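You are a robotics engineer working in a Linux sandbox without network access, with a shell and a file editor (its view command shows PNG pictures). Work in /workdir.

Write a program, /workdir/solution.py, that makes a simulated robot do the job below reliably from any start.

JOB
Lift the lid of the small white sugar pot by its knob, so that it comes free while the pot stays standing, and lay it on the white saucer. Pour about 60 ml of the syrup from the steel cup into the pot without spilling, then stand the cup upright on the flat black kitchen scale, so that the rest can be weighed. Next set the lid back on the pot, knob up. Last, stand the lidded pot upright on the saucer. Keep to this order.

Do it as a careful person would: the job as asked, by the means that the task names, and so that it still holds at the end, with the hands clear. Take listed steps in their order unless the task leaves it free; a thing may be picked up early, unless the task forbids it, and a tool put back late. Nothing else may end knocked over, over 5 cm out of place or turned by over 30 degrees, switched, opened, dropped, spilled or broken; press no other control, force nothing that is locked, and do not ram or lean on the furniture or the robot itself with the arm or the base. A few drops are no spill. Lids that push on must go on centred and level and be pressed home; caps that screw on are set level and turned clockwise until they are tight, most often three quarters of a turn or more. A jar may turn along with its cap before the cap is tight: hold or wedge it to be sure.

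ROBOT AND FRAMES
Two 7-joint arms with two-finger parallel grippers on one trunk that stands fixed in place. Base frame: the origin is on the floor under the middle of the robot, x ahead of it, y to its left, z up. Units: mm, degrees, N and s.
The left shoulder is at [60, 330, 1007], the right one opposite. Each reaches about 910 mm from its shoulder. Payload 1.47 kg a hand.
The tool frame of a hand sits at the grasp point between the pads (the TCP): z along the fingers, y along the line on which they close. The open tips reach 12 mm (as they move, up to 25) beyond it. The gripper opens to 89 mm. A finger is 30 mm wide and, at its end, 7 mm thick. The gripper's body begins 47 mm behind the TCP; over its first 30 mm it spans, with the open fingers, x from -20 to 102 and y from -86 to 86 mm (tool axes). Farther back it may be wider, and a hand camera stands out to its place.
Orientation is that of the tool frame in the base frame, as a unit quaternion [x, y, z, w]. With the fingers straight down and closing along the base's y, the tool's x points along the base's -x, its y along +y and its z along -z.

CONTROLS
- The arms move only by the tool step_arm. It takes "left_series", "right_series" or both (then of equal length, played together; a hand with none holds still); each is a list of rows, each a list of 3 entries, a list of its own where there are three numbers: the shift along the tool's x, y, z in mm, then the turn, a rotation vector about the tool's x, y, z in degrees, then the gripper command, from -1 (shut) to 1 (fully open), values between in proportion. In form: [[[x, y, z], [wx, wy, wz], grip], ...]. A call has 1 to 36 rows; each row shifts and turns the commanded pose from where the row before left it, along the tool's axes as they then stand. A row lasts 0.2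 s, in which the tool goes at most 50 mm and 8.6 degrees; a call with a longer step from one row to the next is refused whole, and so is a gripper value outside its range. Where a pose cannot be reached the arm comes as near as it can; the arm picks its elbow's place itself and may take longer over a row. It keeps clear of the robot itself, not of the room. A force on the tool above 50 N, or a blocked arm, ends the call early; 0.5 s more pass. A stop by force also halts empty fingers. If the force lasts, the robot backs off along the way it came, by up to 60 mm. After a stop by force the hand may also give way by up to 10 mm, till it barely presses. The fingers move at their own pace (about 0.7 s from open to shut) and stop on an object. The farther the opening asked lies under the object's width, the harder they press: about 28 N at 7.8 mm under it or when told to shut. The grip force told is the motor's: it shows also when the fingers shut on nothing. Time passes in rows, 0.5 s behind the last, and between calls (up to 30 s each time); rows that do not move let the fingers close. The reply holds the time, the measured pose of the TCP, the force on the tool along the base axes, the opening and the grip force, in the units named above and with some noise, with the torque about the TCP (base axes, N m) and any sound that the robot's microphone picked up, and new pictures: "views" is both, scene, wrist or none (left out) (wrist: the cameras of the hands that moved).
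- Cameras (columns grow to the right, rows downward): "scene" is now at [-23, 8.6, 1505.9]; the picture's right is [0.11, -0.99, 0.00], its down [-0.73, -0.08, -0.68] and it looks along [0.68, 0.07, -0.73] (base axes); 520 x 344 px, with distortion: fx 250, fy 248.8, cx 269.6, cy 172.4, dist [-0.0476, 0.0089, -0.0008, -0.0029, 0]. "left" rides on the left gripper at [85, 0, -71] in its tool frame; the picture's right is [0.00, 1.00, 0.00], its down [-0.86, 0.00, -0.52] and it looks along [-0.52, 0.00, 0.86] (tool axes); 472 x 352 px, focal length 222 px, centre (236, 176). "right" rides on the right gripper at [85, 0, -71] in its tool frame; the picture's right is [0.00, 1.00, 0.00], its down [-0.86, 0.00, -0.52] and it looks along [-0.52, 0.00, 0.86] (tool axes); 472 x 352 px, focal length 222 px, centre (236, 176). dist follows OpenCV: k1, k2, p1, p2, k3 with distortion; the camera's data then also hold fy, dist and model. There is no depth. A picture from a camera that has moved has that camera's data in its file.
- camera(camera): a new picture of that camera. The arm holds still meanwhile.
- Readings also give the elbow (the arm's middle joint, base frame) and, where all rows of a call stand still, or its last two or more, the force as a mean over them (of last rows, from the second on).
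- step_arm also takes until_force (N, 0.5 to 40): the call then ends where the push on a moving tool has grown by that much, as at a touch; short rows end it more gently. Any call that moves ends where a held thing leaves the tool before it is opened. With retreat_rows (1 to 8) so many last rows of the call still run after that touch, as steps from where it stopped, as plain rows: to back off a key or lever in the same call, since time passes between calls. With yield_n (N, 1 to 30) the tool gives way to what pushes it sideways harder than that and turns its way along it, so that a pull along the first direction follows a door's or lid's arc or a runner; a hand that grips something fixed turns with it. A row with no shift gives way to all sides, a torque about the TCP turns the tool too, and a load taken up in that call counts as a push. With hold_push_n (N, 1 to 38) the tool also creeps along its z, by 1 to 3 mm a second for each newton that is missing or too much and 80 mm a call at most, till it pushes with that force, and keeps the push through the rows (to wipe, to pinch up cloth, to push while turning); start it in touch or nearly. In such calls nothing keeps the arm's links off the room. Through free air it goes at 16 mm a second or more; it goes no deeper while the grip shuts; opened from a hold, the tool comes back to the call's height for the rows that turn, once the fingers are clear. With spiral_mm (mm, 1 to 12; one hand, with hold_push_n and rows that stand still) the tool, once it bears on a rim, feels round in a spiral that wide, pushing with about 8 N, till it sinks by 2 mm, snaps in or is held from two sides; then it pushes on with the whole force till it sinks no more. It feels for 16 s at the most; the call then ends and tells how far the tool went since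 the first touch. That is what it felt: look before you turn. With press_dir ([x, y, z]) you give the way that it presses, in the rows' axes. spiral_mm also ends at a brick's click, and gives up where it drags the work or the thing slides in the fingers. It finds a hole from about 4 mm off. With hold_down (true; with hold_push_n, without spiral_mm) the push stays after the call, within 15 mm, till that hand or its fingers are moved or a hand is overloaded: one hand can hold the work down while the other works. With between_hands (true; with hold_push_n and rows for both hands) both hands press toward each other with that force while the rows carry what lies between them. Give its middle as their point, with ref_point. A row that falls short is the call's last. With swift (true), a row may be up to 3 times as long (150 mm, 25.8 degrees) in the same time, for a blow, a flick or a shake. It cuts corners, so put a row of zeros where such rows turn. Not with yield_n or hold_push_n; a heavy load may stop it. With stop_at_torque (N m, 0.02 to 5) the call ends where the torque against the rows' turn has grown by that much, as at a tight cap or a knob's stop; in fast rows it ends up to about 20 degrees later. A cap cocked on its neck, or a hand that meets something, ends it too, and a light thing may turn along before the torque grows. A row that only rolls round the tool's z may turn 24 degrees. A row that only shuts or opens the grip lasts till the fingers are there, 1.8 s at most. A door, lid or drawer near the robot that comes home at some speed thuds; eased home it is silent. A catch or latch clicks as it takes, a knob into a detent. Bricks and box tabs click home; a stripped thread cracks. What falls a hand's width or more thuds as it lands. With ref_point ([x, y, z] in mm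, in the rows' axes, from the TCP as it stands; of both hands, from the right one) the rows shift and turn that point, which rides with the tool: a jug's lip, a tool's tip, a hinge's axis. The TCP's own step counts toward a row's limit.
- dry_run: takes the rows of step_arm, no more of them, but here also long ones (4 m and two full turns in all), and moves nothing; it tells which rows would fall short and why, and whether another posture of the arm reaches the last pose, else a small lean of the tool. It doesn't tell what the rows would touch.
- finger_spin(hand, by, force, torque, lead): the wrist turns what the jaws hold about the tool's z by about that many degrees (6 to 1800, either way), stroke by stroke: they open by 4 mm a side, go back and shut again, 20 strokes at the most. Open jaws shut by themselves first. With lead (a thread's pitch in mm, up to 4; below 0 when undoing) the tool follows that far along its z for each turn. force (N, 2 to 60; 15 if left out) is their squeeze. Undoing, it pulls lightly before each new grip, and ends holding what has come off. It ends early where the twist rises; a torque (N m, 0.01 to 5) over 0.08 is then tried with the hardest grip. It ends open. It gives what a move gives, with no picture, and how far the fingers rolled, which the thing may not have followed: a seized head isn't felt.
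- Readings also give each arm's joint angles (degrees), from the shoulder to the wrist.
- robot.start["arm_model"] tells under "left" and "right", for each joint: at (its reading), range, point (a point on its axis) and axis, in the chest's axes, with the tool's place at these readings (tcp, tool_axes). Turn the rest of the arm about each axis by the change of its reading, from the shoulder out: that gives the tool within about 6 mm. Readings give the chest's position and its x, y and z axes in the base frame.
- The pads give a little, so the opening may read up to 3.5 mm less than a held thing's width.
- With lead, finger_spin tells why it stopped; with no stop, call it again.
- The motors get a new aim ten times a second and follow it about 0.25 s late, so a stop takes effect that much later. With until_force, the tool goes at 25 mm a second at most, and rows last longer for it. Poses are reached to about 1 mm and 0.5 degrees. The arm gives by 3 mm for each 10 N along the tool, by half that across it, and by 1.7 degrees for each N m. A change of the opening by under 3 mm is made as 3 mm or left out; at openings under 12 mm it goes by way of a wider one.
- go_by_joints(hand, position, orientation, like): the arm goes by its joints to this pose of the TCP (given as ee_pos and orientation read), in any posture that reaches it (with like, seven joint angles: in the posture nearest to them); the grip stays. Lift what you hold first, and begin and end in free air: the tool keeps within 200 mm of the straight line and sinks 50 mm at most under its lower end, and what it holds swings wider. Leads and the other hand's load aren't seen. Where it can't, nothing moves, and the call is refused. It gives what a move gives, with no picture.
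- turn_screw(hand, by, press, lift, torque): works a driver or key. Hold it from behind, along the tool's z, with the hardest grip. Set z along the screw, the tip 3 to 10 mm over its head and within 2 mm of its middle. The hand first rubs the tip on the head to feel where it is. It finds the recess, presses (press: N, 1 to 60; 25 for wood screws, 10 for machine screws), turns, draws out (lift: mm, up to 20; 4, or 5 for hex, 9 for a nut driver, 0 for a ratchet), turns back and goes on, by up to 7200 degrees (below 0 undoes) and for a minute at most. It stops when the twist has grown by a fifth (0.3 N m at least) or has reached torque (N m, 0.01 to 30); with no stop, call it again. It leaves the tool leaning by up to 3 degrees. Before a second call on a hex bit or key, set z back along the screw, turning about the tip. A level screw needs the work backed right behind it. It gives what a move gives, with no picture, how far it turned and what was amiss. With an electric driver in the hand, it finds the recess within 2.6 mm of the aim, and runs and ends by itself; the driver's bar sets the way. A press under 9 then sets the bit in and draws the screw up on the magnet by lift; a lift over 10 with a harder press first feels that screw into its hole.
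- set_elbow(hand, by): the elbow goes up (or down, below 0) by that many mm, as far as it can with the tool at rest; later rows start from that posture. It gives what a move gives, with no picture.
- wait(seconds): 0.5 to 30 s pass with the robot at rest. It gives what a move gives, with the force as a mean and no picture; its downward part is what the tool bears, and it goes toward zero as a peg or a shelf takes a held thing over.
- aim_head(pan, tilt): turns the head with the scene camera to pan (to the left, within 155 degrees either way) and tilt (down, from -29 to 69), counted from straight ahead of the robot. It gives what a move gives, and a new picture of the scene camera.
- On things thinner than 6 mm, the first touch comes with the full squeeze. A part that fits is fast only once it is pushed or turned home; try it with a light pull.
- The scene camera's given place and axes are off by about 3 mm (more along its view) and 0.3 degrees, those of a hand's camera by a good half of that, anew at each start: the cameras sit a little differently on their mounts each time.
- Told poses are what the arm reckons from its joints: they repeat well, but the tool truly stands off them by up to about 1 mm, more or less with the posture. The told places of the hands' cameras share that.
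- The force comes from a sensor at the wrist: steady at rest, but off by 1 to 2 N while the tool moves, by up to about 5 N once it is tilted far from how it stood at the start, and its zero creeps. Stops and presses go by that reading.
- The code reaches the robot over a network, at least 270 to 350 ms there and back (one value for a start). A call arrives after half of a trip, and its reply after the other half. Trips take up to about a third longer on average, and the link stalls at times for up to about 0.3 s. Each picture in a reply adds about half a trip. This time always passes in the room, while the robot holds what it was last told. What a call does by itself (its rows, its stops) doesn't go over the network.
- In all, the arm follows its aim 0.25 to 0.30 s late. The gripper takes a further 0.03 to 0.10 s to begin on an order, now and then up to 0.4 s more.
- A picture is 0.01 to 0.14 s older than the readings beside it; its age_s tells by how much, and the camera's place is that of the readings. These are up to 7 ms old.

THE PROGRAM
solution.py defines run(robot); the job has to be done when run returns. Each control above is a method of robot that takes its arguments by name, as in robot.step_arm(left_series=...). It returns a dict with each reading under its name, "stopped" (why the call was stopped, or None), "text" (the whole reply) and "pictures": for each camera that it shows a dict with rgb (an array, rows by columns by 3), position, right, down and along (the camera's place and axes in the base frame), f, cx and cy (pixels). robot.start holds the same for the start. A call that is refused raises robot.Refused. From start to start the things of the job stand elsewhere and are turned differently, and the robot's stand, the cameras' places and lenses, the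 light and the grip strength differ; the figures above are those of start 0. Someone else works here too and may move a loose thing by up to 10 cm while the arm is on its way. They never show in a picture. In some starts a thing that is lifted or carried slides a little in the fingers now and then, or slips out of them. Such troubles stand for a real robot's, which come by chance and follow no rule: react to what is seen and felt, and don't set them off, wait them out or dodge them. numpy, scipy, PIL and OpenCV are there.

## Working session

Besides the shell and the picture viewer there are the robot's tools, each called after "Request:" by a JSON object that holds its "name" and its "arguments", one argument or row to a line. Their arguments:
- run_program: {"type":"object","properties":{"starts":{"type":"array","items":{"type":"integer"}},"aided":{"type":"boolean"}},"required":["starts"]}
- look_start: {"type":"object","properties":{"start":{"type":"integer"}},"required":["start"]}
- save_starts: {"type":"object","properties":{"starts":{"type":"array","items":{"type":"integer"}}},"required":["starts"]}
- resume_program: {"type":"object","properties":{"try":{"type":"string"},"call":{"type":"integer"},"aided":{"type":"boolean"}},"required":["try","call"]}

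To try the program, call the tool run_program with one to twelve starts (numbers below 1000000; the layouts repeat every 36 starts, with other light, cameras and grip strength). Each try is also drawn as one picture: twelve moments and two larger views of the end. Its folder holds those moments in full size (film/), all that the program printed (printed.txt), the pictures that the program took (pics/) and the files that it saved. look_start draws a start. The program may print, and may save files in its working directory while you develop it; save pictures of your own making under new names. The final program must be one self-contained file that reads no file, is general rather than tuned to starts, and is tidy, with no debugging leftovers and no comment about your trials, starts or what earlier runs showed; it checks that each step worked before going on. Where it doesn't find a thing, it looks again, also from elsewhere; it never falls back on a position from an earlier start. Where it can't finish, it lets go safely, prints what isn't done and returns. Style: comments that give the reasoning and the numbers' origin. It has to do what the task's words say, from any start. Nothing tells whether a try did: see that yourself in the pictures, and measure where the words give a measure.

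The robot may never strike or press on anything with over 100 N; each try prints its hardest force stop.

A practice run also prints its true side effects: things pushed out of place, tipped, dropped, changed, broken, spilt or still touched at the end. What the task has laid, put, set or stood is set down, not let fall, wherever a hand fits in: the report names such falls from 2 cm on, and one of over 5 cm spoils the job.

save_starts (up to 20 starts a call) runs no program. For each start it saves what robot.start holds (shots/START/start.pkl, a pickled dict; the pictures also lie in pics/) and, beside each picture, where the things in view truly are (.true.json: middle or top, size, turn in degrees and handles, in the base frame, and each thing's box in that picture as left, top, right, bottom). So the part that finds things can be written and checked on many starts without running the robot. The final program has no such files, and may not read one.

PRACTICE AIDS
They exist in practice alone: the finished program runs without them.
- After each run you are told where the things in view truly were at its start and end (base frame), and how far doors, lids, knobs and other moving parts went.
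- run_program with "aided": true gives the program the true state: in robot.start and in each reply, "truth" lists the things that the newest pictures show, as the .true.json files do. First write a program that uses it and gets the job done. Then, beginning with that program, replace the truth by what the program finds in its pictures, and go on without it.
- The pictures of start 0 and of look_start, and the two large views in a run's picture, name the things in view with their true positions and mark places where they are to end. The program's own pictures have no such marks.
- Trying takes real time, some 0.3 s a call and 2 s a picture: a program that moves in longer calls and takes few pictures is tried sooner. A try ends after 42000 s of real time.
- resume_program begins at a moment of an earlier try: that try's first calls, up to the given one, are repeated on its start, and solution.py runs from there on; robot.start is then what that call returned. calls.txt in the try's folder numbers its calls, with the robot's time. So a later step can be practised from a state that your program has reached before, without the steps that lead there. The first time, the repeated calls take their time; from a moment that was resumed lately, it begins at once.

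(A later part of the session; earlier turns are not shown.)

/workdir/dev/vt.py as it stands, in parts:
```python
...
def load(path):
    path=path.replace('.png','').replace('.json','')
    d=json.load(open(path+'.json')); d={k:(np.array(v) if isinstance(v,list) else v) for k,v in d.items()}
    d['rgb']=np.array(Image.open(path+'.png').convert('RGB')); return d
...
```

```bash
cd /workdir/dev; cat p2_see.py p3_cup.py; cat dev_tail.py
```

```text
# ---------------------------------------------------------------- pictures

class View:
    """A picture with its camera, prepared for matching outlines.

    White china on a pale counter has faint edges, so what counts is mostly an edge's direction
    and hardly its strength. All maps have twice the picture's size, for smooth sampling.
    """

    def __init__(self, picture, width=None, mount_error=np.zeros(3)):
        self.picture = picture
        self.axes = np.array([picture["right"], picture["down"], picture["along"]], float)
        self.eye = np.array(picture["position"], float)
        rgb = cv2.resize(picture["rgb"].astype(np.float32), None, fx=2, fy=2,
                         interpolation=cv2.INTER_CUBIC)
        log = np.log(np.maximum(rgb, 0) + 10)    # logarithms make light and colour cast drop out
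        self.light = cv2.GaussianBlur(log.mean(2), (0, 0), 1.3)
        self.warmth = cv2.GaussianBlur(log[..., 0] - log[..., 2], (0, 0), 2.0)
        slopes = [(cv2.Sobel(c, cv2.CV_32F, 1, 0) / 4, cv2.Sobel(c, cv2.CV_32F, 0, 1) / 4)
                  for c in (self.light, 1.5 * self.warmth)]
        xx, yy, xy = (sum(s[i] * s[j] for s in slopes) for i, j in ((0, 0), (1, 1), (0, 1)))
        power = (xx + yy + 4 * np.median(xx + yy))[..., None]    # the median is the grain
        direction = np.dstack([xx - yy, 2 * xy])                 # twice the edge normal's angle
        self.plain = direction / power                           # to judge a match, -1 to 1
        self.broad = cv2.GaussianBlur(self.plain, (0, 0), 1.5)   # to search in coarse steps
        self.sharp = direction / power ** 0.75                   # to centre on the edge
        self.whole, self.free = np.ones_like(self.light), np.ones_like(self.light)
        if width is not None:
            self.tool = self.axes.T @ CAMERA_AXES
            self.tcp = self.eye - self.tool @ CAMERA_AT
            self.eye = self.eye + self.tool @ mount_error
            self.hide_fingers(width)

    def hide(self, points):
        hull = cv2.convexHull(np.round(2 * self.project(points)).astype(np.int32))
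        cv2.fillConvexPoly(self.free, hull, 0.0)
        cv2.polylines(self.free, [hull], True, 0.0, 7)

    def without(self, points):
        """The same view with what lies within the points' hull masked out."""
        view = copy.copy(self)
        view.free = self.free.copy()
        view.hide(points)
        return view

    def hide_fingers(self, width):
        tip, inner = tip_reach(width), width / 2
        for side in (-1, 1):
            for x, y, z in ((15, (inner, inner + 7), (tip - 40, tip)),         # pad
                            (16, (inner, inner + 22), (tip - 55, tip - 26)),   # knuckle
                            (12, (inner + 10, 86), (-47, tip - 47))):          # links
                self.hide(grid((-x, x), side * np.array(y), z) @ self.tool.T + self.tcp)
        self.free[2 * 330:] = 0    # the gripper's body fills the lowest rows

    def project(self, points):
        c = (points - self.eye) @ self.axes.T
        depth = np.maximum(c[..., 2], 1.0)
        x, y, p = c[..., 0] / depth, c[..., 1] / depth, self.picture
        if "dist" in p:
            k1, k2, p1, p2, k3 = p["dist"]
            x, y = np.clip(x, -1.6, 1.6), np.clip(y, -1.6, 1.6)
            r2 = x * x + y * y
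            k = 1 + r2 * (k1 + r2 * (k2 + r2 * k3))
            x, y = (x * k + 2 * p1 * x * y + p2 * (r2 + 2 * x * x),
                    y * k + p1 * (r2 + 2 * y * y) + 2 * p2 * x * y)
        return np.stack([p["f"] * x + p["cx"], p.get("fy", p["f"]) * y + p["cy"]], -1)

    @staticmethod
    def at(image, pixels):
        where = (2 * np.clip(pixels, -10, 2000) - 0.5).astype(np.float32)
        return cv2.remap(image, where, None, cv2.INTER_LINEAR)

    def edges(self, field, points, tangents):
        """How well edges run along the curves (rows of points), and which points are in sight."""
        pixels = self.project(points)
        t = unit(self.project(points + tangents) - pixels + 1e-9)
        f = self.at(field, pixels)
        along = f[..., 0] * (t[..., 1] ** 2 - t[..., 0] ** 2) - 2 * f[..., 1] * t[..., 0] * t[..., 1]
        return along, self.at(self.free, pixels)

    def mean(self, image, points):
        pixels = self.project(points)
        free = self.at(self.free, pixels) + 1e-6
        return (self.at(image, pixels) * free).sum(1) / free.sum(1)


def ring(centres, radius, count=40, axes=UP):
    """Points and tangents of one circle for each centre."""
    axes = np.broadcast_to(axes, centres.shape)
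    u = unit(np.cross(axes, [0.3, 0.9, 0.01]))[:, None]
    v = np.cross(axes[:, None], u)
    a = (np.arange(count) * 2 * np.pi / count)[:, None]
    out = u * np.cos(a) + v * np.sin(a)
    return centres[:, None] + np.reshape(radius, (-1, 1, 1)) * out, v * np.cos(a) - u * np.sin(a)


def smooth_step(x, zero, one):
    return np.clip((x - zero) / (one - zero), 0, 1)


class Round:
    """A round thing: rings of (radius, height, points), the first being its top edge.

    A pose's fourth number is its swell: blur makes things look larger or smaller, by up to
    that many per cent. inside gives the range of the top's brightness against the surroundings (a
    logarithm), and belly whether the pot's body shows under the top.
    """

    fourths, fourth_near = (0.0,), span(2, 2)

    def __init__(self, rings, inside, belly=False, swell=3):
        self.rings, self.inside, self.belly, self.swell = rings, inside, belly, swell
        self.radius, self.height = rings[0][:2]

    def outline(self, view, poses):
        feet, axes = poses[:, :3], axes_of(poses[:, 4:])
        size = 1 + np.clip(poses[:, 3], -self.swell, self.swell) / 100
        parts = [ring(feet + z * axes, r * size, n, axes) for r, z, n in self.rings]
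        weights = [np.ones(p.shape[:2]) for p, _ in parts]
        if self.belly:    # nearly a ball, cut off by the top edge above and by the foot below
            middle = feet + POT_BELLY_Z * axes
            points, tangents = ring(middle, POT_BELLY_R * size, 24, unit(view.eye - middle))
            from_top, ray = points - (feet + self.height * axes)[:, None], view.eye - points
            under_top = -from_top @ axes[..., None]
            through = from_top + ray * under_top / (ray @ axes[..., None])
            shows = np.linalg.norm(through, axis=-1) > self.radius + 2
            parts.append((points, tangents))
            weights.append(shows & (under_top[..., 0] < self.height - 8))
        points, tangents = (np.concatenate(p, 1) for p in zip(*parts))
        return points, tangents, np.concatenate(weights, 1)

    def tone(self, view, poses):
        if abs(poses[0, 2] - COUNTER_Z - SCALE_HEIGHT) < 1:    # no counter around it to compare
            return np.ones(len(poses))
        top = poses[:, :3] + self.height * axes_of(poses[:, 4:])
        within = view.mean(view.light, ring(top, 0.6 * self.radius, 12)[0])
        around = view.mean(view.light, ring(top, self.radius + 14, 12)[0])
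        low, high = self.inside
        low -= 0.6 * (np.linalg.norm(top[0] - view.eye) < 150)    # so near, the hand shades it
        return (smooth_step(within - around, low - 0.2, low)
                * smooth_step(within - around, high + 0.2, high))

    def rough(self, view, poses):
        along, free = view.edges(view.broad, *ring(poses[:, :3] + self.height * UP, self.radius, 28))
        return (along * free).sum(1) / np.maximum(free.sum(1), 17), free.mean(1)


class Slab:
    """The scale: a black rectangle with round corners and a bright display at one end.

    A pose's fourth number is the azimuth of that end.
    """

    height = SCALE_HEIGHT
    fourths, fourth_near = np.arange(0, 360, 12.0), span(8, 2)

    def __init__(self):
        def rectangle(size, corner, count):
            half = np.array(size) / 2
            sides = [(np.eye(2)[k] * s, np.eye(2)[1 - k] * t)
                     for k in (0, 1) for s in (-1, 1) for t in np.linspace(-1, 1, count)]
            normals, along = map(np.array, zip(*sides))
            return normals * half + along * (half - corner), normals

        body, outward = rectangle((SCALE_LENGTH, SCALE_WIDTH), SCALE_CORNER, 9)
        display, display_outward = rectangle(DISPLAY_SIZE, 6, 4)
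        self.points = np.concatenate([body, display + [DISPLAY_AT, 0]])
        self.tangents = np.concatenate([outward, display_outward])[:, ::-1]
        # Pairs of a dark and a bright point: across the outline, and across the display's edge.
        lit = grid([DISPLAY_AT], np.linspace(-20, 20, 6))
        self.dark = np.concatenate([(body - 13 * outward)[::2], lit - [30, 0]])
        self.bright = np.concatenate([(body + 13 * outward)[::2], lit])

    @staticmethod
    def turned(poses, flat):
        return (flat[:, :1] * toward(poses[:, 3])[:, None]
                + flat[:, 1:] * toward(poses[:, 3] + 90)[:, None])

    def placed(self, poses, flat):
        return (poses[:, :3] + self.height * UP)[:, None] + self.turned(poses, flat)

    def outline(self, view, poses):
        points = self.placed(poses, self.points)
        return points, self.turned(poses, self.tangents), np.ones(points.shape[:2])

    def rough(self, view, poses, need=14):
        dark, bright = (view.project(self.placed(poses, p)) for p in (self.dark, self.bright))
        free = view.at(view.free, dark) * view.at(view.free, bright)
        step = np.clip(view.at(view.light, bright) - view.at(view.light, dark), -0.6, 0.6) / 0.6
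        return (step * free).sum(1) / np.maximum(free.sum(1), need), free.mean(1)

    def tone(self, view, poses):
        return smooth_step(self.rough(view, poses, 2)[0], 0.15, 0.45)


WHITE, DARK, ANY = (-0.25, 0.7), (-9, -0.55), (-9, 0.3)
LID = Round([(LID_R, LID_EDGE_Z, 48), (KNOB_R, KNOB_Z + 1, 12)], WHITE)
LID_EDGE = Round(LID.rings[:1], ANY)    # in the hand, which hides the knob
LIDDED_POT = Round([(r, z + LID_ON_POT, n) for r, z, n in LID.rings], WHITE, belly=True)
# With swell, the mouth's ring would be drawn toward the strong edge of the syrup inside.
OPEN_POT = Round([(POT_MOUTH_R, POT_HEIGHT, 24), (POT_RIM_R, 64.5, 48)], ANY, belly=True, swell=0)
SAUCER = Round([(SAUCER_R, SAUCER_HEIGHT, 64)], WHITE)
CUP = Round([(35.4, 85.5, 48)], DARK)    # the edge that shows is the rim's inner one
SCALE = Slab()


def agreement(view, shape, poses, field, need):
    """The mean match along the outline, less where under the share need of it is in sight."""
    points, tangents, weights = shape.outline(view, poses)
    along, free = view.edges(field, points, tangents)
    seen = weights * free
    return ((along * seen).sum(1) / np.maximum(seen.sum(1), need * weights.sum(1)),
            seen.sum(1) / weights.sum(1))


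def settle(view, shape, pose, slack, need=0.6):
    """The best pose within about slack mm of pose, its score, and the share that is in sight."""
    pixel = np.linalg.norm(pose[:3] + shape.height * UP - view.eye) / view.picture["f"]
    near = span(slack, max(pixel, slack / 7))
    poses = pose + grid(near, near, [0], shape.fourth_near, [0], [0])
    pose = poses[agreement(view, shape, poses, view.broad, need)[0].argmax()]
    pose, _ = climb(lambda p: agreement(view, shape, p, view.sharp, need)[0], pose,
                    [pixel / 2, pixel / 2, 0, 0.5, 0, 0], 4)
    score, seen = agreement(view, shape, pose[None], view.plain, need)
    return pose, float(score[0] * shape.tone(view, pose[None])[0]), float(seen[0])


def settle_leaning(view, shape, pose, slack, lean, need=0.6):
    """As settle, for a fallen thing: its height is free too, and its slopes within lean.

    The size of the lid's edge tells the distance, and the knob's place within it the lean.
    """
    top = pose[:3] + shape.height * axes_of(pose[4:])
    ray = unit(top - view.eye)
    across = unit(np.cross(ray, view.axes[1]))
    frame = np.array([across, np.cross(ray, across), ray])

    def poses_of(p):    # shifts of the top across and along the ray, and the slopes
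        feet = top + p[:, :3] @ frame - shape.height * axes_of(p[:, 3:])
        return np.column_stack([feet, np.zeros(len(p)), p[:, 3:]])

    def score(field):
        return lambda p: agreement(view, shape, poses_of(p), field, need)[0]

    near, slopes = span(slack, slack / 4), span(lean, min(lean / 2, 0.15))
    starts = grid(near, near, span(2 * slack, slack), pose[4] + slopes, pose[5] + slopes)
    starts = starts[np.argsort(-in_parts(score(view.broad), starts))[:24:4]]
    found = [climb(score(view.broad), p, [0.8, 0.8, 3, 0.06, 0.06], 2) for p in starts]
    best, _ = climb(score(view.sharp), max(found, key=lambda f: f[1])[0], [0.3, 0.3, 1, 0.02, 0.02], 3)
    pose = poses_of(best[None])
    return pose[0], float(score(view.plain)(best[None])[0] * shape.tone(view, pose)[0])


def find_held_lid(view, foot, heights):
    """The foot of a lid in the hand, sought in a range of heights about foot, and its score."""
    poses = level(foot) + grid(span(12, 1), span(12, 1), np.arange(*heights, 1.5), [0], [0], [0])
    pose = poses[agreement(view, LID_EDGE, poses, view.broad, 0.3)[0].argmax()]
    pose, _ = climb(lambda p: agreement(view, LID_EDGE, p, view.sharp, 0.3)[0], pose,
                    [0.3, 0.3, 0.5, 0, 0, 0], 3)
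    return pose[:3], float(agreement(view, LID_EDGE, pose[None], view.plain, 0.3)[0][0])


def search(views, shape, middle, radius, count=6):
    """Places of a thing standing at middle's height within radius of it: (score, pose), best first."""
    pixel = min(np.linalg.norm(middle + shape.height * UP - v.eye) / v.picture["f"] for v in views)
    step = 14.0 if shape is SCALE else 1.7 * pixel
    offsets = span(radius, step)
    flat = grid(offsets, offsets)
    best, best_fourth = np.full(len(flat), -1.0), np.zeros(len(flat))
    for fourth in shape.fourths:
        poses = level(middle, fourth) + np.pad(flat, ((0, 0), (0, 4)))
        total, weight = 0.0, 0.0
        for view in views:
            score, seen = in_parts(lambda p: shape.rough(view, p), poses)
            # The cameras disagree by some mm, so each may shift its vote by one step.
            score = cv2.dilate(score.reshape(len(offsets), -1), np.ones((3, 3))).ravel()
            total, weight = total + score * seen, weight + seen
        score = total / (weight + 0.3)
        best_fourth[score > best] = fourth
        best = np.maximum(best, score)
    found = []
    for _ in range(count):
        k = best.argmax()
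        pose = level(middle + np.append(flat[k], 0), best_fourth[k])
        best[np.hypot(*(flat - flat[k]).T) < 5 * step] = -1
        poses, scores, seen = map(np.array, zip(*[settle(v, shape, pose, 2 * step) for v in views]))
        # A thing that only one of several cameras can see is less sure.
        score = scores @ seen / (seen.sum() + (0.3 if len(views) > 1 else 1e-6))
        found.append((float(score), poses[(scores * seen).argmax()]))
    return sorted(found, key=lambda f: -f[0])


def darker_inside(view, points, middles, gap, free=None, need=0.6):
    """How clearly the picture darkens from gap mm outside the curves to gap mm inside.

    Only points within the mask free count, and the share need of them has to be there.
    """
    out = gap * unit(points - middles[:, None])
    outer, inner = view.project(points + out), view.project(points - out)
    free = view.whole if free is None else free
    seen = view.at(free, outer) * view.at(free, inner)
    step = np.tanh((view.at(view.light, outer) - view.at(view.light, inner)) / 0.25)
    return (step * seen).sum(1) / np.maximum(seen.sum(1), need * points.shape[1])


def looks_open(view, pot, slack=0):
    """Whether the pot shows its bright rim around a shaded mouth, within slack mm of its place."""
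    mouths = pot[:3] + grid(span(slack, 2), span(slack, 2), [POT_HEIGHT])
    edges = ring(mouths, POT_MOUTH_R - 0.7)[0]
    return darker_inside(view, edges, mouths, 2.5, view.free, 0.4).max() > 0.45


def mount_error(views):
    """How far a hand's camera sits off its told place (tool frame), from its open fingers."""
    ends = np.array([[[10.6, 44.4, 9.8], [-9.4, 44.4, 9.8]],     # a pad's front edge
                     [[-13.9, 44.4, 5.8], [-13.9, 44.4, -12.2]],    # its lower edge
                     [[15.6, 51.0, 7.8], [15.6, 51.0, -2.2]],     # the finger's back
                     [[15.6, 46.5, 9.8], [15.6, 50.5, 9.8]]])    # its tip
    ends = np.concatenate([ends, ends * [1, -1, 1]])
    points = np.linspace(ends[:, 0], ends[:, 1], 10, axis=1).reshape(-1, 3)
    tangents = np.repeat(unit(ends[:, 1] - ends[:, 0]), 10, 0)

    def score(errors):
        return sum(v.edges(v.sharp, (points - errors[:, None]) @ v.tool.T + v.tcp,
                           tangents @ v.tool.T)[0].mean(1) for v in views)

    errors = grid(span(6, 0.7), span(6, 0.7), span(10, 1.5)) @ CAMERA_AXES
    return climb(score, errors[score(errors).argmax()], [0.5] * 3, 4)[0]


# ---------------------------------------------------------------- the syrup

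CUP_INNER_R, CUP_TAPER, CUP_DEPTH = 35.6, 0.063, 83.5    # radius at the rim, its loss per mm
SLICES = np.arange(0.125, CUP_DEPTH, 0.25)               # depths under the rim
SLICE_R = CUP_INNER_R - CUP_TAPER * SLICES
HELD_BACK = 1.5    # syrup stops running while its level is still this far over the lip


def volume_at(depth):
    """What the upright cup holds when the level is depth under the rim."""
    wet = np.clip((SLICES - depth) / 0.25 + 0.5, 0, 1)
    return float(np.pi * SLICE_R ** 2 @ wet * 0.25 / 1000)


def tilt_keeping(volume):
    """The tilt at which the cup runs out down to this volume: a sum of circle segments."""
    tilts = np.radians(np.arange(5.0, 90.0, 0.5))[:, None]
    chord = CUP_INNER_R - (SLICES * np.cos(tilts) + HELD_BACK) / np.sin(tilts)
    c = np.clip(chord / SLICE_R, -1, 1)
    kept = (SLICE_R ** 2 * (np.arccos(c) - c * np.sqrt(1 - c * c))).sum(1) * 0.25 / 1000
    return float(np.degrees(np.interp(-volume, -kept, tilts[:, 0])))


def rim_score(view, rims, axes):
    return darker_inside(view, ring(rims, CUP_INNER_R, 64, axes)[0], rims, 0.45)


def find_rim(view, rim, axis, slack):
    """The held cup's rim near where it should be, and its score."""
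    rims = rim + grid(span(slack, 0.8), span(slack, 0.8), span(slack, 1.6)) @ view.axes
    scores = in_parts(lambda r: rim_score(view, r, axis), rims)
    return climb(lambda r: rim_score(view, r, axis), rims[scores.argmax()], [0.4] * 3, 3)


def read_cup(view, rim):
    """Rim's middle, axis, syrup depth under the rim and the two scores of a nearly upright cup.

    A circle seen almost face on hardly shows its tilt, but the syrup's edge lies deeper on the
    same axis, so the two circles together do. Parameters: rim, the axis' slopes, depth.
    """
    def level_score(p):
        rims, axes = p[:, :3], axes_of(p[:, 3:5])
        out = ring(0 * rims, 1.0, 64, axes)[0]
        rise = axes[:, 2:]
        depth = (CUP_INNER_R * out[..., 2] + p[:, 5:] * rise) / (rise + CUP_TAPER * out[..., 2])
        points = (rims[:, None] - depth[..., None] * axes[:, None]
                  + (CUP_INNER_R - CUP_TAPER * depth)[..., None] * out)
        return darker_inside(view, points, rims - p[:, 5:] * axes, 0.7)

    def both(p):
        return rim_score(view, p[:, :3], axes_of(p[:, 3:5])) + level_score(p) * (p[:, 5] > 11)

    # A cup between two pads can only swing about the line that joins them.
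    side = unit(view.tool[:2, 1])
    ahead = np.array([-side[1], side[0]])
    starts = []
    for slope in (0.0, -0.2, 0.2):
        found, _ = find_rim(view, rim, unit(np.append(slope * ahead, 1)), 10)
        g = grid(slope + span(0.12, 0.02), span(0.06, 0.02), np.arange(14, 80, 1.0))
        p = np.column_stack([np.tile(found, (len(g), 1)), g[:, :1] * ahead + g[:, 1:2] * side, g[:, 2]])
        starts.append(climb(both, p[level_score(p).argmax()], [0.3, 0.3, 0.4, 0.008, 0.008, 0.5], 3))
    best = max(starts, key=lambda s: s[1])[0][None]
    axis = axes_of(best[:, 3:5])
    return (best[0, :3], axis[0], float(best[0, 5]),
            float(rim_score(view, best[:, :3], axis)[0]), float(level_score(best)[0]))



# ---- dev logging only
import time as _time, functools as _ft, pickle as _pk
np.set_printoptions(precision=1, suppress=True, linewidth=200)
_T = {'t': 0, 'truth': {}, 'n': 0, 'pic': 0, 'rec': [], 'now': {}}
_NAMES = {'pot': 'sugar bowl', 'lid': 'sugar bowl lid', 'cup': 'steel grounds cup', 'saucer': 'saucer', 'scale': 'kitchen scale'}
def _tr(name):
    t = _T['now'].get(_NAMES.get(name))
    return '' if not t else f" T{[round(v) for v in t['centre'][:2]]+[round(t['foot_top_z'][0])]}t{t['tilt']}"
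def _log(*a): print(f"{_T['t']:.0f}s c{_T['n']} p{_T['pic']}", *a)
class _Spy:
    def __init__(s, r): s._r = r; s.start = r.start; s.Refused = r.Refused
    def __getattr__(s, k):
        f = getattr(s._r, k)
        def g(**kw):
            o = f(**kw); _T['n'] += 1; _T['t'] = o.get('t', _T['t']); _T['pic'] += len(o.get('pictures') or {})
            if o.get('pictures'):
                _T['now'] = {t['name']: t for t in o.get('truth') or []}
                held = [h.grasp.name for h in _T['job'].hands if h.grasp]
                for n, full in _NAMES.items():
                    a, b = _T['truth'].get(full), _T['now'].get(full)
                    if a and b and n not in _T.get('held', []) + held and not (n == 'lid' and 'pot' in _T.get('held', []) + held) and apart(a['centre'], b['centre']) > 3:
                        _log('MOVED', n, a['centre'], b['centre'], 'tilt', b['tilt'])
                _T['held'] = held
                _T['truth'].update(_T['now'])
            if o.get('stopped') and 'as much as' not in o['stopped']: _log('STOP', o['stopped'])
            if k == 'dry_run' and 'short' in o['text']: _log('dry', o['text'][:200])
            if k in ('step_arm', 'go_by_joints'):
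                h = kw.get('hand') or ('left' if 'left_series' in kw else 'right'); _T.setdefault('q', []).append(f"c{_T['n']} {h[0]} {[round(v) for v in o[h + '_ee_pos']]} q {[round(v) for v in o[h + '_joint angles']]} w {o[h + '_width']} F {o[h + '_wrist_force']}" + ' UNFOLD' * (k != 'step_arm'))
            for key in o:
                if 'sound' in key or 'heard' in key: _log('SOUND', key, o[key])
            for h in ('left', 'right'):
                if h + '_elbow' in o and o[h + '_elbow'][2] < 1060: _log('LOW ELBOW', h, o[h + '_elbow'])
            return o
        return g
def _wrap(cls, name, fmt):
    f = getattr(cls, name) if cls else globals()[name]
    def g(*a, **k):
        r = f(*a, **k)
        m = fmt(r, *a, **k)
        if m: _log(name, m)
        return r
    setattr(cls, name, g) if cls else globals().__setitem__(name, g)
_S = {}
_wrap(Hand, 'read', lambda r, h, rep: setattr(h, 'reply', rep))
_wrap(Handling, '__init__', lambda r, s, robot: _T.__setitem__('job', s))
def _vw(r, h):
    j = _T['job']
    _T['rec'].append(dict(pic=_T['pic'], side=h.side, width=h.width, mount=h.mount_error, pose=h.pose, truth=_T['now'], poses=dict(j.things.poses), open=j.things.shapes['pot'] is OPEN_POT,
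        grasp=h.grasp and (h.grasp.name, h.grasp.axes, h.grasp.offset, h.grasp.body_at(h.pose)), force=h.reply[h.side + '_wrist_force']))
_wrap(Hand, 'view', _vw)
_wrap(None, 'settle', lambda r, v, sh, p, slack, need=.6: _S.__setitem__('l', _S.get('l', []) + [(*r, sh)]))
def _sp(r, s, v, name, need=.6, sure=0):
    l = [x for x in _S.pop('l', []) if x[3] is s.shapes[name]]
    m = [x for x in l if np.array_equal(x[0], s.poses[name])] or sorted(l, key=lambda x: -x[1])
    t = _T['now'].get(_NAMES[name]); e = f" err {apart(t['centre'], s.poses[name]):.1f}" if t else ''
    return f"{name}{'(other)' if sure else ''} off {r if r is None else round(r,1)} {s.poses[name][:4]}{np.degrees(s.poses[name][4:]) if s.poses[name][4] else ''} sc {m[0][1]:.2f} seen {m[0][2]:.2f}" + _tr(name) + e
_wrap(None, 'settle_leaning', lambda r, v, sh, *a: _S.__setitem__('l', _S.get('l', []) + [(*r, 9, sh)]))
_wrap(Things, 'spot', _sp)
_wrap(None, 'looks_open', lambda r, v, p, sl=0: __import__('sys')._getframe(2).f_code.co_name != 'without_twins' and not sl and f"{r} {darker_inside(v, ring(p[None,:3]+POT_HEIGHT*UP, POT_MOUTH_R - 0.7)[0], p[None,:3]+POT_HEIGHT*UP, 2.5)[0]:.2f}")
_wrap(Job, 'overview', lambda r, s, *a, **k: (_S.clear(), ' '.join(f'{n}{p[:4]}' for n, p in s.things.poses.items()))[1])
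_wrap(Job, 'lower', lambda r, s, h, g, *a: f"{h.grasp.name} over {r if r is None else round(r,1)} dxy {(h.grasp.thing_at(h.pose)[0]-g)[:2]} F {h.reply[h.side+'_wrist_force']} w {h.width}")
_wrap(Job, 'take', lambda r, s, h, *a, **k: f"{h.side} {h.grasp.name} w {h.width} gf {h.reply[h.side+'_gripper_force']} pitch {np.degrees(np.arccos(-h.pose[1][2,2])):.0f} spare {h.spare_reach(h.pose):.0f} q {h.reply[h.side+'_joint angles']} mount {h.mount_error}")
_wrap(None, 'find_held_lid', lambda r, v, foot, sunk: f"shift {r[0]-foot} sc {r[1]:.2f} foot {r[0]} w {[h.width for h in _T['job'].hands if h.grasp]}" + _tr('lid'))
_wrap(None, 'read_cup', lambda r, v, rim: f"shift {r[0]-rim} tilt {np.degrees(r[1][:2])} depth {r[2]:.1f} V {volume_at(r[2]):.1f} sc {r[3]:.2f} {r[4]:.2f} foot {r[0]-CUP_HEIGHT*r[1]}" + _tr('cup'))
_wrap(None, 'find_rim', lambda r, v, rim, ax, slack: _S.__setitem__('rim', f"rim {np.linalg.norm(r[0]-rim):.1f} sc {r[1]:.2f} tilt {np.degrees(np.arccos(ax[2])):.1f}"))
_wrap(Job, 'still_in_place', lambda r, s, h, sl: f"{r} {_S['rim']} pot {_S['d']:.2f} lip z {h.grasp.body_at(h.pose)[:20,2].min():.0f} q6 {h.reply[h.side+'_joint angles'][5]}" + _tr('cup'))
_wrap(Job, 'tip', lambda r, s, h, way, t, sl: f"{r} way {np.array(way)} radial {h.heading_to(s.things.poses['pot']):.0f} to {t:.1f}")
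_wrap(None, 'darker_inside', lambda r, *a: _S.__setitem__('d', r.max()))
_wrap(Hand, 'grip', lambda r, h, c: c < 0 and f"w {h.width} z {h.pose[0][2]}")
_wrap(Hand, 'rise', lambda r, h, *a, **k: a[0] != 10 and f"{a} {r} z {h.pose[0][2]} w {h.width}")
_ti = Trouble.__init__
Trouble.__init__ = lambda s, *a: (_ti(s, *a), _log('TROUBLE', *a))[0]
_run = run
def run(robot):
    import io, contextlib, traceback
    buf = io.StringIO()
    with contextlib.redirect_stdout(buf):
        try: _run(_Spy(robot))
        except Exception: print(traceback.format_exc())
    open('q.log', 'w').write('\n'.join(_T.get('q', []))); open('dev.log', 'w').write(buf.getvalue()); _pk.dump(_T['rec'], open('rec.pkl', 'wb'))
    for l in buf.getvalue().splitlines():
        if 'TROUBLE' in l or 'MOVED' in l or not (l[:1].isdigit() or l.startswith('Trouble')): print(l[:130])
```

```bash
cd /workdir/dev; ls ../runs | tail -30; cat disp.py recs.py pics.py
```

```text
011_start2
011_start21
011_start29
011_start3
011_start34
011_start6
011_start9
012_start2
012_start34
012_start43
012_start44
012_start46
012_start6
013_start44
014_start2
014_start44
014_start47
014_start49
014_start5
014_start50
014_start51
014_start52
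015_start44
015_start47
015_start53
015_start54
015_start56
015_start58
015_start59
015_start61
# crops of the scale's display after the cup was put on it
from recs import *
import sys,re
ims=[]; seen=set()
for r in recs(sys.argv[1]):
    if r['run'] in seen or r['held'] or 'cup' not in r['poses'] or r['poses']['cup'][2]<910: continue
    v=View(load(r['file'])); p=r['poses']['scale']
    c=p[:3]+18*UP
    if not (0<v.project(c)[0]<472 and 0<v.project(c)[1]<330): continue
    seen.add(r['run'])
    s=1 if SCALE.pan(v,p)@toward(p[3])<c@toward(p[3]) else -1
    a=s*toward(p[3]); b=np.cross(UP,a)
    u,w=np.meshgrid(np.arange(-45,45,.5),np.arange(-18,18,.5))
    im=sample(load(r['file']),c+(DISPLAY_AT+w[...,None])*a+u[...,None]*b)
    im=np.clip(im*(200/np.percentile(im,90)),0,255).astype(np.uint8)
    log=open(f"/workdir/runs/{r['run']}/dev.log").read(); V=re.findall(r' V ([\d.]+)',log)
    im=np.pad(im,((16,0),(0,4),(0,0))).copy(); cv2.putText(im,f"{r['run'][9:]}: {V[0]}>{V[-1]}",(2,12),0,.45,(0,255,0)); ims.append(im)
while len(ims)%6: ims.append(0*ims[0])
save(np.vstack([np.hstack(ims[i:i+6]) for i in range(0,len(ims),6)]))
import glob,pickle,os
from vt import *
exec(open('/workdir/dev/p1_head.py').read()+open('/workdir/dev/p2_see.py').read()+open('/workdir/dev/p3_cup.py').read())
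np.set_printoptions(precision=1,suppress=True,linewidth=200)
NAMES={'pot': 'sugar bowl', 'lid': 'sugar bowl lid', 'cup': 'steel grounds cup', 'saucer': 'saucer', 'scale': 'kitchen scale'}
def recs(pat='010_*'):
    for d in sorted(glob.glob('/workdir/runs/'+pat)):
        if not os.path.exists(d+'/rec.pkl'): continue
        files=[f for f in sorted(glob.glob(d+'/pics/*.png'),key=lambda f:int(f.split('/')[-1].split('_')[0])) if '/000_' not in f]
        for r in pickle.load(open(d+'/rec.pkl','rb')):
            r['file']=files[r['pic']-1]; r['run']=d.split('/')[-1]; r['held']=r['grasp'] and r['grasp'][0]
            r['T']={n:np.array([*r['truth'][f]['centre'][:2],r['truth'][f]['foot_top_z'][0]],float) for n,f in NAMES.items() if f in r['truth']}
            yield r
def view(r,mask=True):
    v=View(load(r['file']),r['width'],r['mount'])
    if mask and r['grasp']: v.hide(r['grasp'][3])
    return v
def draw(v,sh,pose,col=(0,255,0),im=None,s=4):
    if im is None: im=cv2.resize(v.picture['rgb'],None,fx=s,fy=s,interpolation=cv2.INTER_CUBIC)
    P,T,W=sh.outline(v,pose[None])
    for (x,y),w in zip(v.project(P[0])*s,W[0]):
        if w: cv2.circle(im,(int(x),int(y)),2,col,-1)
    return im
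def crop(v,im,pose,h,s=4,r=300):
    x,y=np.clip((v.project(pose[:3]+h*UP)*s).astype(int),0,[472*s,352*s]); im=np.pad(im,((r,r),(r,r),(0,0))); return im[y:y+2*r,x:x+2*r]
from recs import *
import sys
ims=[]
for a in sys.argv[2:]:
    run,ns=a.split(':')
    files=[f for f in sorted(glob.glob(f'/workdir/runs/{run}/pics/*.png'),key=lambda f:int(f.split('/')[-1].split('_')[0])) if '/000_' not in f]
    for n in ns.split(','):
        im=cv2.resize(load(files[int(n)-1])['rgb'],(566,422),interpolation=cv2.INTER_CUBIC); cv2.putText(im,run[4:]+' p'+n,(5,20),0,.6,(0,255,0),2); ims.append(im)
c=int(sys.argv[1])
while len(ims)%c: ims.append(0*ims[0])
save(np.vstack([np.hstack(ims[i:i+c]) for i in range(0,len(ims),c)]))
```

```bash
cd /workdir/runs; d=$(ls -d 015*start47*); echo $d; cat $d/dev.log | cut -c1-230 | head -90
```

```text
015_start47
11s c7 p3 overview cup[ 684.6 -102.1  900.    -2.5] saucer[553.8 253.7 900.   -0.4] scale[ 629.2 -344.7  900.    -0.1] pot[680.2  24.3 900.   -1.1]
28s c11 p4 spot saucer off 0.6 [554.2 254.  900.   -0.4] sc 0.97 seen 1.00 T[553, 254, 900]t0 err 1.2
32s c14 p5 spot pot off 0.9 [680.3  25.2 900.    1. ] sc 0.94 seen 1.00 T[680, 25, 900]t0 err 0.3
34s c16 p6 spot pot off 0.8 [681.   24.7 900.   -0.2] sc 0.81 seen 1.00 T[680, 25, 900]t0 err 1.0
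39s c18 p7 spot pot off 0.1 [681.1  24.7 900.   -0.6] sc 0.69 seen 1.00 T[680, 25, 900]t0 err 1.1
42s c20 p7 grip w 20.0 z 1006.6
44s c21 p7 take left lid w 20.0 gf 28.2 pitch 25 spare 94 q [15.8, 24.8, 13.0, 85.3, -7.7, 45.9, 4.5] mount [ 0.2  0.3 -0.7]
49s c23 p8 spot saucer off 0.4 [553.8 253.9 900.   -0.5] sc 0.96 seen 0.72 T[553, 254, 900]t0 err 0.8
49s c23 p8 find_held_lid shift [-0.4  0.2 -1.1] sc 0.92 foot [552.9 254.  928.7] w [19.7] T[552, 254, 929]t0
55s c26 p8 lower lid over -0.6 dxy [ 0.9 -0.3] F [0.9, 0.9, -0.5] w 19.7
61s c30 p9 spot saucer off 0.1 [553.8 254.1 900.   -0.4] sc 0.97 seen 1.00 T[553, 254, 900]t0 err 0.8
61s c30 p9 spot lid off 0.4 [554.2 254.1 906.   -0.8] sc 0.85 seen 1.00 T[553, 254, 906]t0 err 1.2
64s c32 p10 spot pot off 0.5 [680.7  25.  900.   -2. ] sc 0.94 seen 1.00 T[680, 25, 900]t0 err 0.7
64s c32 p10 looks_open True 0.98
64s c33 p10 dry right hand would fall short: row 6, 7, 8 (row 6: the arm would meet the other arm; short by 6.0 mm and 17.0 degrees; another posture of the arm reaches the last pose)
64s c34 p10 dry right hand would fall short: row 5, 6, 7, 8, 9 (row 5: the arm would meet the other arm; short by 21.0 mm and 11.0 degrees; another posture of the arm reaches the last pose)
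64s c35 p10 dry right hand would fall short: row 5, 6, 7, 8 (row 5: the arm would meet the other arm; short by 10.0 mm and 5.0 degrees; another posture of the arm reaches the last pose)
64s c36 p10 dry right hand would fall short: row 6, 7, 8 (row 6: the arm would meet the other arm; short by 1.0 mm and 3.0 degrees; another posture of the arm reaches the last pose)
64s c37 p10 dry right hand would fall short: row 5, 6, 7, 8, 9 (row 5: the arm would meet the other arm; short by 29.0 mm and 16.0 degrees; another posture of the arm reaches the last pose)
64s c38 p10 dry right hand would fall short: row 5, 6, 7, 8 (row 5: the arm would meet the other arm; short by 8.0 mm and 4.0 degrees; another posture of the arm reaches the last pose)
74s c42 p11 spot scale off 0.9 [ 629.6 -343.8  900.    -0.1] sc 0.91 seen 1.00 T[630, -345, 900]t0 err 1.2
78s c45 p12 spot cup off 0.2 [ 684.8 -102.1  900.    -0.1] sc 0.98 seen 1.00 T[685, -102, 900]t0 err 0.2
81s c47 p13 spot cup off 1.2 [ 683.6 -101.8  900.     2.4] sc 0.98 seen 1.00 T[685, -102, 900]t0 err 1.4
86s c49 p14 spot cup off 0.3 [ 683.4 -102.1  900.     3. ] sc 0.98 seen 0.52 T[685, -102, 900]t0 err 1.6
88s c50 p14 grip w 69.3 z 948.7
90s c51 p14 take right cup w 69.3 gf 28.1 pitch 45 spare 220 q [14.9, 16.1, 4.1, 120.2, -9.8, -1.3, 8.4] mount [-0.3  0.   1. ]
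93s c54 p15 spot pot off 3.3 [677.5  24.9 900.   -2. ] sc 0.64 seen 0.79 T[680, 25, 900]t0 err 2.5
97s c56 p16 read_cup shift [-0.7  0.4  2.4] tilt [-1.   0.3] depth 36.5 V 149.6 sc 1.00 0.88 foot [729.5 -57.9 919.3] T[730, -56, 916]t1
102s c58 p17 still_in_place True rim 0.7 sc 1.00 tilt 41.4 pot 0.99 lip z 1016 q6 27.0 T[706, -22, 941]t41
107s c60 p18 still_in_place True rim 0.3 sc 1.00 tilt 50.7 pot 0.90 lip z 1007 q6 30.6 T[706, -23, 941]t50
109s c62 p19 still_in_place True rim 0.2 sc 1.00 tilt 53.1 pot 0.89 lip z 1006 q6 32.5 T[707, -22, 941]t53
111s c64 p20 still_in_place True rim 0.5 sc 1.00 tilt 55.5 pot 0.87 lip z 1004 q6 32.7 T[707, -23, 942]t55
114s c66 p21 still_in_place True rim 0.6 sc 1.00 tilt 58.0 pot 0.85 lip z 1001 q6 35.0 T[707, -23, 943]t58
130s c71 p21 tip True way [ 54.8 119.8] radial 30 to 60.4
132s c73 p22 read_cup shift [ 2.1  1.  -0.5] tilt [ 1.5 -1.4] depth 52.0 V 97.2 sc 1.00 0.90 foot [724.6 -55.5 907.2] T[727, -55, 903]t2
139s c75 p23 still_in_place False rim 3.8 sc 0.99 tilt 51.9 pot 0.99 lip z 1006 q6 29.5 T[708, -19, 942]t53
148s c78 p23 tip False way [ 54.8 119.8] radial 30 to 61.9
150s c80 p24 read_cup shift [3.3 4.8 4. ] tilt [0.5 3.4] depth 50.6 V 101.7 sc 1.00 0.95 foot [726.9 -58.1 912.7] T[729, -55, 907]t4
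154s c83 p25 spot pot off 0.7 [678.1  25.2 900.   -2. ] sc 0.60 seen 0.70 T[680, 25, 900]t0 err 2.0
157s c85 p26 read_cup shift [-0.2  0.6  0.4] tilt [-0.3  0.1] depth 50.6 V 101.7 sc 1.00 0.94 foot [726.  -58.1 914.9] T[727, -57, 912]t0
164s c87 p27 still_in_place True rim 0.6 sc 1.00 tilt 51.1 pot 0.96 lip z 1009 q6 22.4 T[707, -22, 943]t51
168s c89 p28 still_in_place True rim 0.3 sc 0.99 tilt 59.9 pot 0.87 lip z 998 q6 27.2 T[707, -21, 943]t60
184s c94 p28 tip True way [ 54.9 119.9] radial 30 to 61.9
186s c96 p29 read_cup shift [-0.1 -0.7 -0.3] tilt [ 0.3 -0.7] depth 55.0 V 87.4 sc 1.00 0.92 foot [724.4 -56.9 907.7] T[726, -56, 905]t1
194s c98 p30 spot scale off 0.5 [ 630.1 -343.8  900.    -0.3] sc 0.91 seen 0.71 T[630, -345, 900]t0 err 1.2
197s c100 p31 read_cup shift [ 0.9  0.3 -0.1] tilt [ 0.  -0.5] depth 54.8 V 88.2 sc 1.00 0.92 foot [ 543.4 -343.9  931.7] T[545, -345, 929]t1
200s c101 p31 TROUBLE the right arm fell short
Trouble: the right arm fell short
209s c103 p31 lower cup over 2.0 dxy [ 0.5 -0.5] F [0.4, 0.9, -0.6] w 67.3
227s c110 p32 spot cup off 1.0 [ 602.5 -119.5  900.     1.9] sc 0.96 seen 1.00 T[604, -120, 900]t0 err 1.5
235s c114 p33 spot scale off 0.6 [ 629.6 -344.1  900.    -0.2] sc 0.92 seen 1.00 T[630, -345, 900]t0 err 1.0
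239s c117 p34 spot cup off 0.2 [ 602.6 -119.7  900.     1.6] sc 0.98 seen 1.00 T[604, -120, 900]t0 err 1.5
242s c119 p35 spot cup off 0.3 [ 602.3 -119.7  900.     2.4] sc 0.98 seen 1.00 T[604, -120, 900]t0 err 1.7
246s c121 p36 spot cup off 0.5 [ 601.9 -120.   900.     3. ] sc 0.95 seen 0.54 T[604, -120, 900]t0 err 2.1
250s c123 p36 grip w 68.4 z 948.4
251s c124 p36 take right cup w 68.4 gf 27.6 pitch 45 spare 300 q [14.1, 2.5, 5.6, 138.4, -8.1, -6.0, 6.8] mount [-0.3  0.   1. ]
256s c126 p37 spot scale off 1.5 [ 630.9 -343.3  900.    -0.7] sc 0.83 seen 0.75 T[630, -345, 900]t0 err 1.9
259s c128 p38 read_cup shift [0.3 0.3 3. ] tilt [0.1 0. ] depth 54.9 V 87.8 sc 1.00 0.90 foot [ 541.9 -341.7  934.6] T[544, -342, 932]t0
267s c131 p38 lower cup over 2.8 dxy [ 0.6 -0.1] F [0.3, 0.3, 0.5] w 68.4
275s c136 p39 spot scale off 1.4 [ 629.7 -344.   900.    -0.1] sc 0.93 seen 1.00 T[630, -345, 900]t0 err 1.1
275s c136 p39 spot cup off 2.8 [ 615.6 -343.7  918.     3. ] sc 0.90 seen 1.00 T[615, -344, 918]t0 err 0.7
283s c140 p40 spot pot off 2.4 [680.4  25.  900.   -2. ] sc 0.94 seen 1.00 T[680, 25, 900]t0 err 0.4
287s c143 p41 spot lid off 0.1 [554.4 254.1 906.1  -0.7] sc 0.82 seen 1.00 T[553, 254, 906]t0 err 1.4
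289s c145 p42 spot lid off 0.1 [554.5 254.2 906.1  -0.5] sc 0.90 seen 1.00 T[553, 254, 906]t0 err 1.5
293s c147 p43 spot lid off 0.5 [554.9 254.  906.1  -0.4] sc 0.87 seen 1.00 T[553, 254, 906]t0 err 1.9
296s c148 p43 grip w 19.7 z 955.4
297s c149 p43 take left lid w 19.7 gf 28.1 pitch 25 spare 291 q [3.0, -9.1, 5.5, 136.5, 2.2, 27.7, -1.7] mount [ 0.2  0.3 -0.7]
301s c151 p44 spot pot off 0.2 [680.5  25.1 900.   -2. ] sc 0.83 seen 0.89 T[680, 25, 900]t0 err 0.5
301s c151 p44 find_held_lid shift [ 0.1  1.2 -1. ] sc 0.89 foot [612.8  58.  974.2] w [19.7] T[612, 58, 975]t0
310s c154 p44 lower lid over -0.9 dxy [ 0.1 -0.3] F [0.8, 0.7, -0.1] w 19.7
316s c158 p45 spot pot off 0.2 [680.3  25.1 900.    1.1] sc 0.93 seen 1.00 T[680, 25, 900]t0 err 0.3
316s c158 p45 looks_open False 0.01
319s c161 p46 spot saucer off 0.2 [553.9 253.9 900.   -0.5] sc 0.96 seen 1.00 T[553, 254, 900]t0 err 0.9
323s c164 p47 spot pot off 0.6 [680.5  24.6 900.   -0.5] sc 0.89 seen 1.00 T[680, 25, 900]t0 err 0.7
326s c166 p48 spot pot off 0.1 [680.6  24.5 900.   -0.8] sc 0.68 seen 1.00 T[680, 25, 900]t0 err 0.8
330s c168 p49 spot pot off 2.3 [682.7  23.6 900.    1.5] sc 0.53 seen 0.62 T[680, 25, 900]t0 err 3.1
334s c170 p49 grip w 85.5 z 955.0
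337s c172 p49 take left pot w 85.5 gf 27.7 pitch 25 spare 104 q [15.5, 28.3, 13.0, 89.0, -9.5, 38.3, 5.4] mount [ 0.2  0.3 -0.7]
350s c182 p50 spot saucer off 0.1 [554.  253.9 900.   -0.6] sc 0.95 seen 0.72 T[553, 254, 900]t0 err 1.0
350s c182 p50 find_held_lid shift [-2.   0.2 -0.8] sc 0.86 foot [498.  263.1 997.9] w [85.5] T[498, 263, 998]t0
360s c187 p50 lower pot over 6.9 dxy [-0.3  0.3] F [0.4, 0.9, -2.4] w 82.9
365s c191 p51 spot saucer off 0.4 [553.5 254.  900.   -0.4] sc 0.88 seen 1.00 T[553, 254, 900]t0 err 0.5
365s c191 p51 spot pot off 0.4 [553.9 254.3 905.1   0.5] sc 0.91 seen 1.00 T[554, 254, 906]t0 err 0.3
Done, with about 62 ml poured.
```

```bash
cd /workdir/runs; sed -n '/^c8[0-9] /p;/^c9[0-9] /p;/^c10[0-9] /p;/^c12[0-9] /p;/^c13[0-9] /p' 015_start47/q.log | cut -c1-120; python3 - <<'E'
import pickle,glob
d=pickle.load(open(sorted(glob.glob('/workdir/shots/*/start.pkl'))[0],'rb'))
print(d['arm_model']['right'])
E
```

```text
c82 r [716, -72, 956] q [-31, 43, 58, 102, -4, 15, -44] w 67.3 F [-0.6, 0.2, -2.4]
c86 r [694, -34, 1015] q [18, 20, 9, 100, -56, 22, -3] w 67.3 F [0.0, 0.9, -1.9]
c88 r [693, -32, 1014] q [23, 20, 6, 100, -68, 27, 4] w 67.3 F [0.0, 0.5, -2.0]
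c90 r [694, -33, 1016] q [24, 21, 5, 99, -69, 29, 3] w 67.3 F [-0.1, 1.0, -1.9]
c92 r [694, -35, 1015] q [16, 20, 10, 101, -53, 21, -6] w 67.3 F [0.2, 0.8, -1.9]
c94 r [715, -71, 949] q [-30, 43, 57, 102, -2, 14, -46] w 67.3 F [-0.1, 0.4, -2.0]
c97 r [526, -344, 974] q [-174, 18, 176, 159, 18, -10, -16] w 67.3 F [0.0, 0.7, -1.7]
c101 r [526, -344, 974] q [-174, 18, 176, 159, 18, -10, -16] w 67.3 F [0.0, 0.7, -1.7]
c102 r [586, -126, 952] q [-160, -8, 173, 118, -132, -9, 128] w 67.3 F [0.0, 0.5, -2.2]
c103 r [586, -126, 944] q [-159, -9, 174, 115, -152, -9, 149] w 67.3 F [0.4, 0.9, -0.6]
c104 r [586, -126, 944] q [-159, -9, 174, 115, -152, -9, 149] w 88.4 F [-0.1, 0.8, 0.0]
c105 r [568, -133, 960] q [-154, -5, 170, 118, -152, -11, 149] w 88.4 F [0.0, 0.6, 0.0]
c106 r [502, -159, 1024] q [-130, 27, 145, 149, -59, 9, 44] w 88.4 F [-0.1, 0.8, 0.1]
c107 r [460, -329, 1251] q [-133, 50, 156, 124, -40, 63, 30] w 88.4 F [0.1, 1.1, -0.1]
c108 r [460, -330, 1250] q [0, -43, 0, 127, 0, 51, 0] w 88.4 F [0.2, 0.8, 0.2] UNFOLD
c109 r [554, -138, 1114] q [9, -9, 11, 112, 3, 52, -2] w 88.4 F [-0.1, 0.2, 0.2]
c120 r [592, -125, 950] q [21, 4, -2, 139, -10, -8, 9] w 88.4 F [-0.2, 0.6, 0.3]
c122 r [590, -124, 948] q [18, 4, 1, 139, -10, -8, 9] w 88.4 F [-0.1, 0.2, 0.2]
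c123 r [590, -124, 948] q [18, 4, 1, 139, -10, -8, 9] w 68.4 F [-0.2, -0.1, 0.2]
c124 r [591, -124, 959] q [14, 2, 6, 138, -8, -6, 7] w 68.4 F [0.1, 0.8, -1.1]
c125 r [530, -342, 980] q [2, -19, -7, 156, -13, -2, 9] w 68.4 F [-0.1, 0.7, -1.7]
c129 r [600, -343, 978] q [2, -5, -6, 144, -11, -4, 9] w 68.4 F [0.1, 1.0, -1.9]
c130 r [601, -343, 976] q [6, -5, -9, 143, -8, -4, 6] w 68.4 F [0.2, 1.1, -1.3]
c131 r [601, -343, 966] q [6, -3, -9, 144, -8, -6, 6] w 68.4 F [0.3, 0.3, 0.5]
c132 r [601, -343, 966] q [6, -3, -9, 144, -8, -6, 6] w 88.7 F [-0.1, 0.8, 0.5]
c133 r [583, -342, 984] q [4, -9, -7, 146, -9, -3, 8] w 88.7 F [0.1, 0.5, 0.1]
c134 r [516, -341, 1051] q [4, -31, -6, 152, -9, 13, 7] w 88.7 F [0.1, 0.5, 0.3]
c135 r [580, -342, 1117] q [9, -11, -9, 113, -2, 53, 1] w 88.7 F [0.4, 0.7, 0.3]
c138 r [421, -498, 1249] q [-7, -44, -10, 127, -16, 52, 12] w 88.7 F [0.0, 0.7, 0.2]
c139 l [633, 48, 1093] q [13, 13, 16, 90, -5, 53, 3] w 88.7 F [0.5, 0.6, -0.4]
{'at': [56.08, -15.39, -17.47, 93.42, -4.65, 101.3, -141.7], 'range': [[-175.0, 175.0], [-116.0, 118.0], [-175.0, 175.0], [-3.0, 181.0], [-175.0, 175.0], [-95.0, 178.0], [-175.0, 175.0]], 'point': [[60.0, -330.0, 0.0], [60.0, -330.0, 0.0], [16.6, -394.5, 282.5], [56.6, -363.3, 295.8], [312.3, -169.4, 438.4], [312.3, -169.4, 438.4], [371.9, -122.3, 341.3]], 'axis': [[0.0, 0.0, 1.0], [-0.8298, 0.5581, 0.0], [-0.1481, -0.2202, 0.9641], [-0.63, 0.7725, 0.0797], [0.7698, 0.6077, 0.1952], [-0.6196, 0.7849, 0.0001], [-0.0007, -0.0004, -1.0]], 'slides': [False, False, False, False, False, False, False], 'tcp': [371.8, -122.4, 191.5], 'tool_axes': [[-1.0, 0.0002, 0.0007], [0.0002, 1.0, -0.0004], [-0.0007, -0.0004, -1.0]]}
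```

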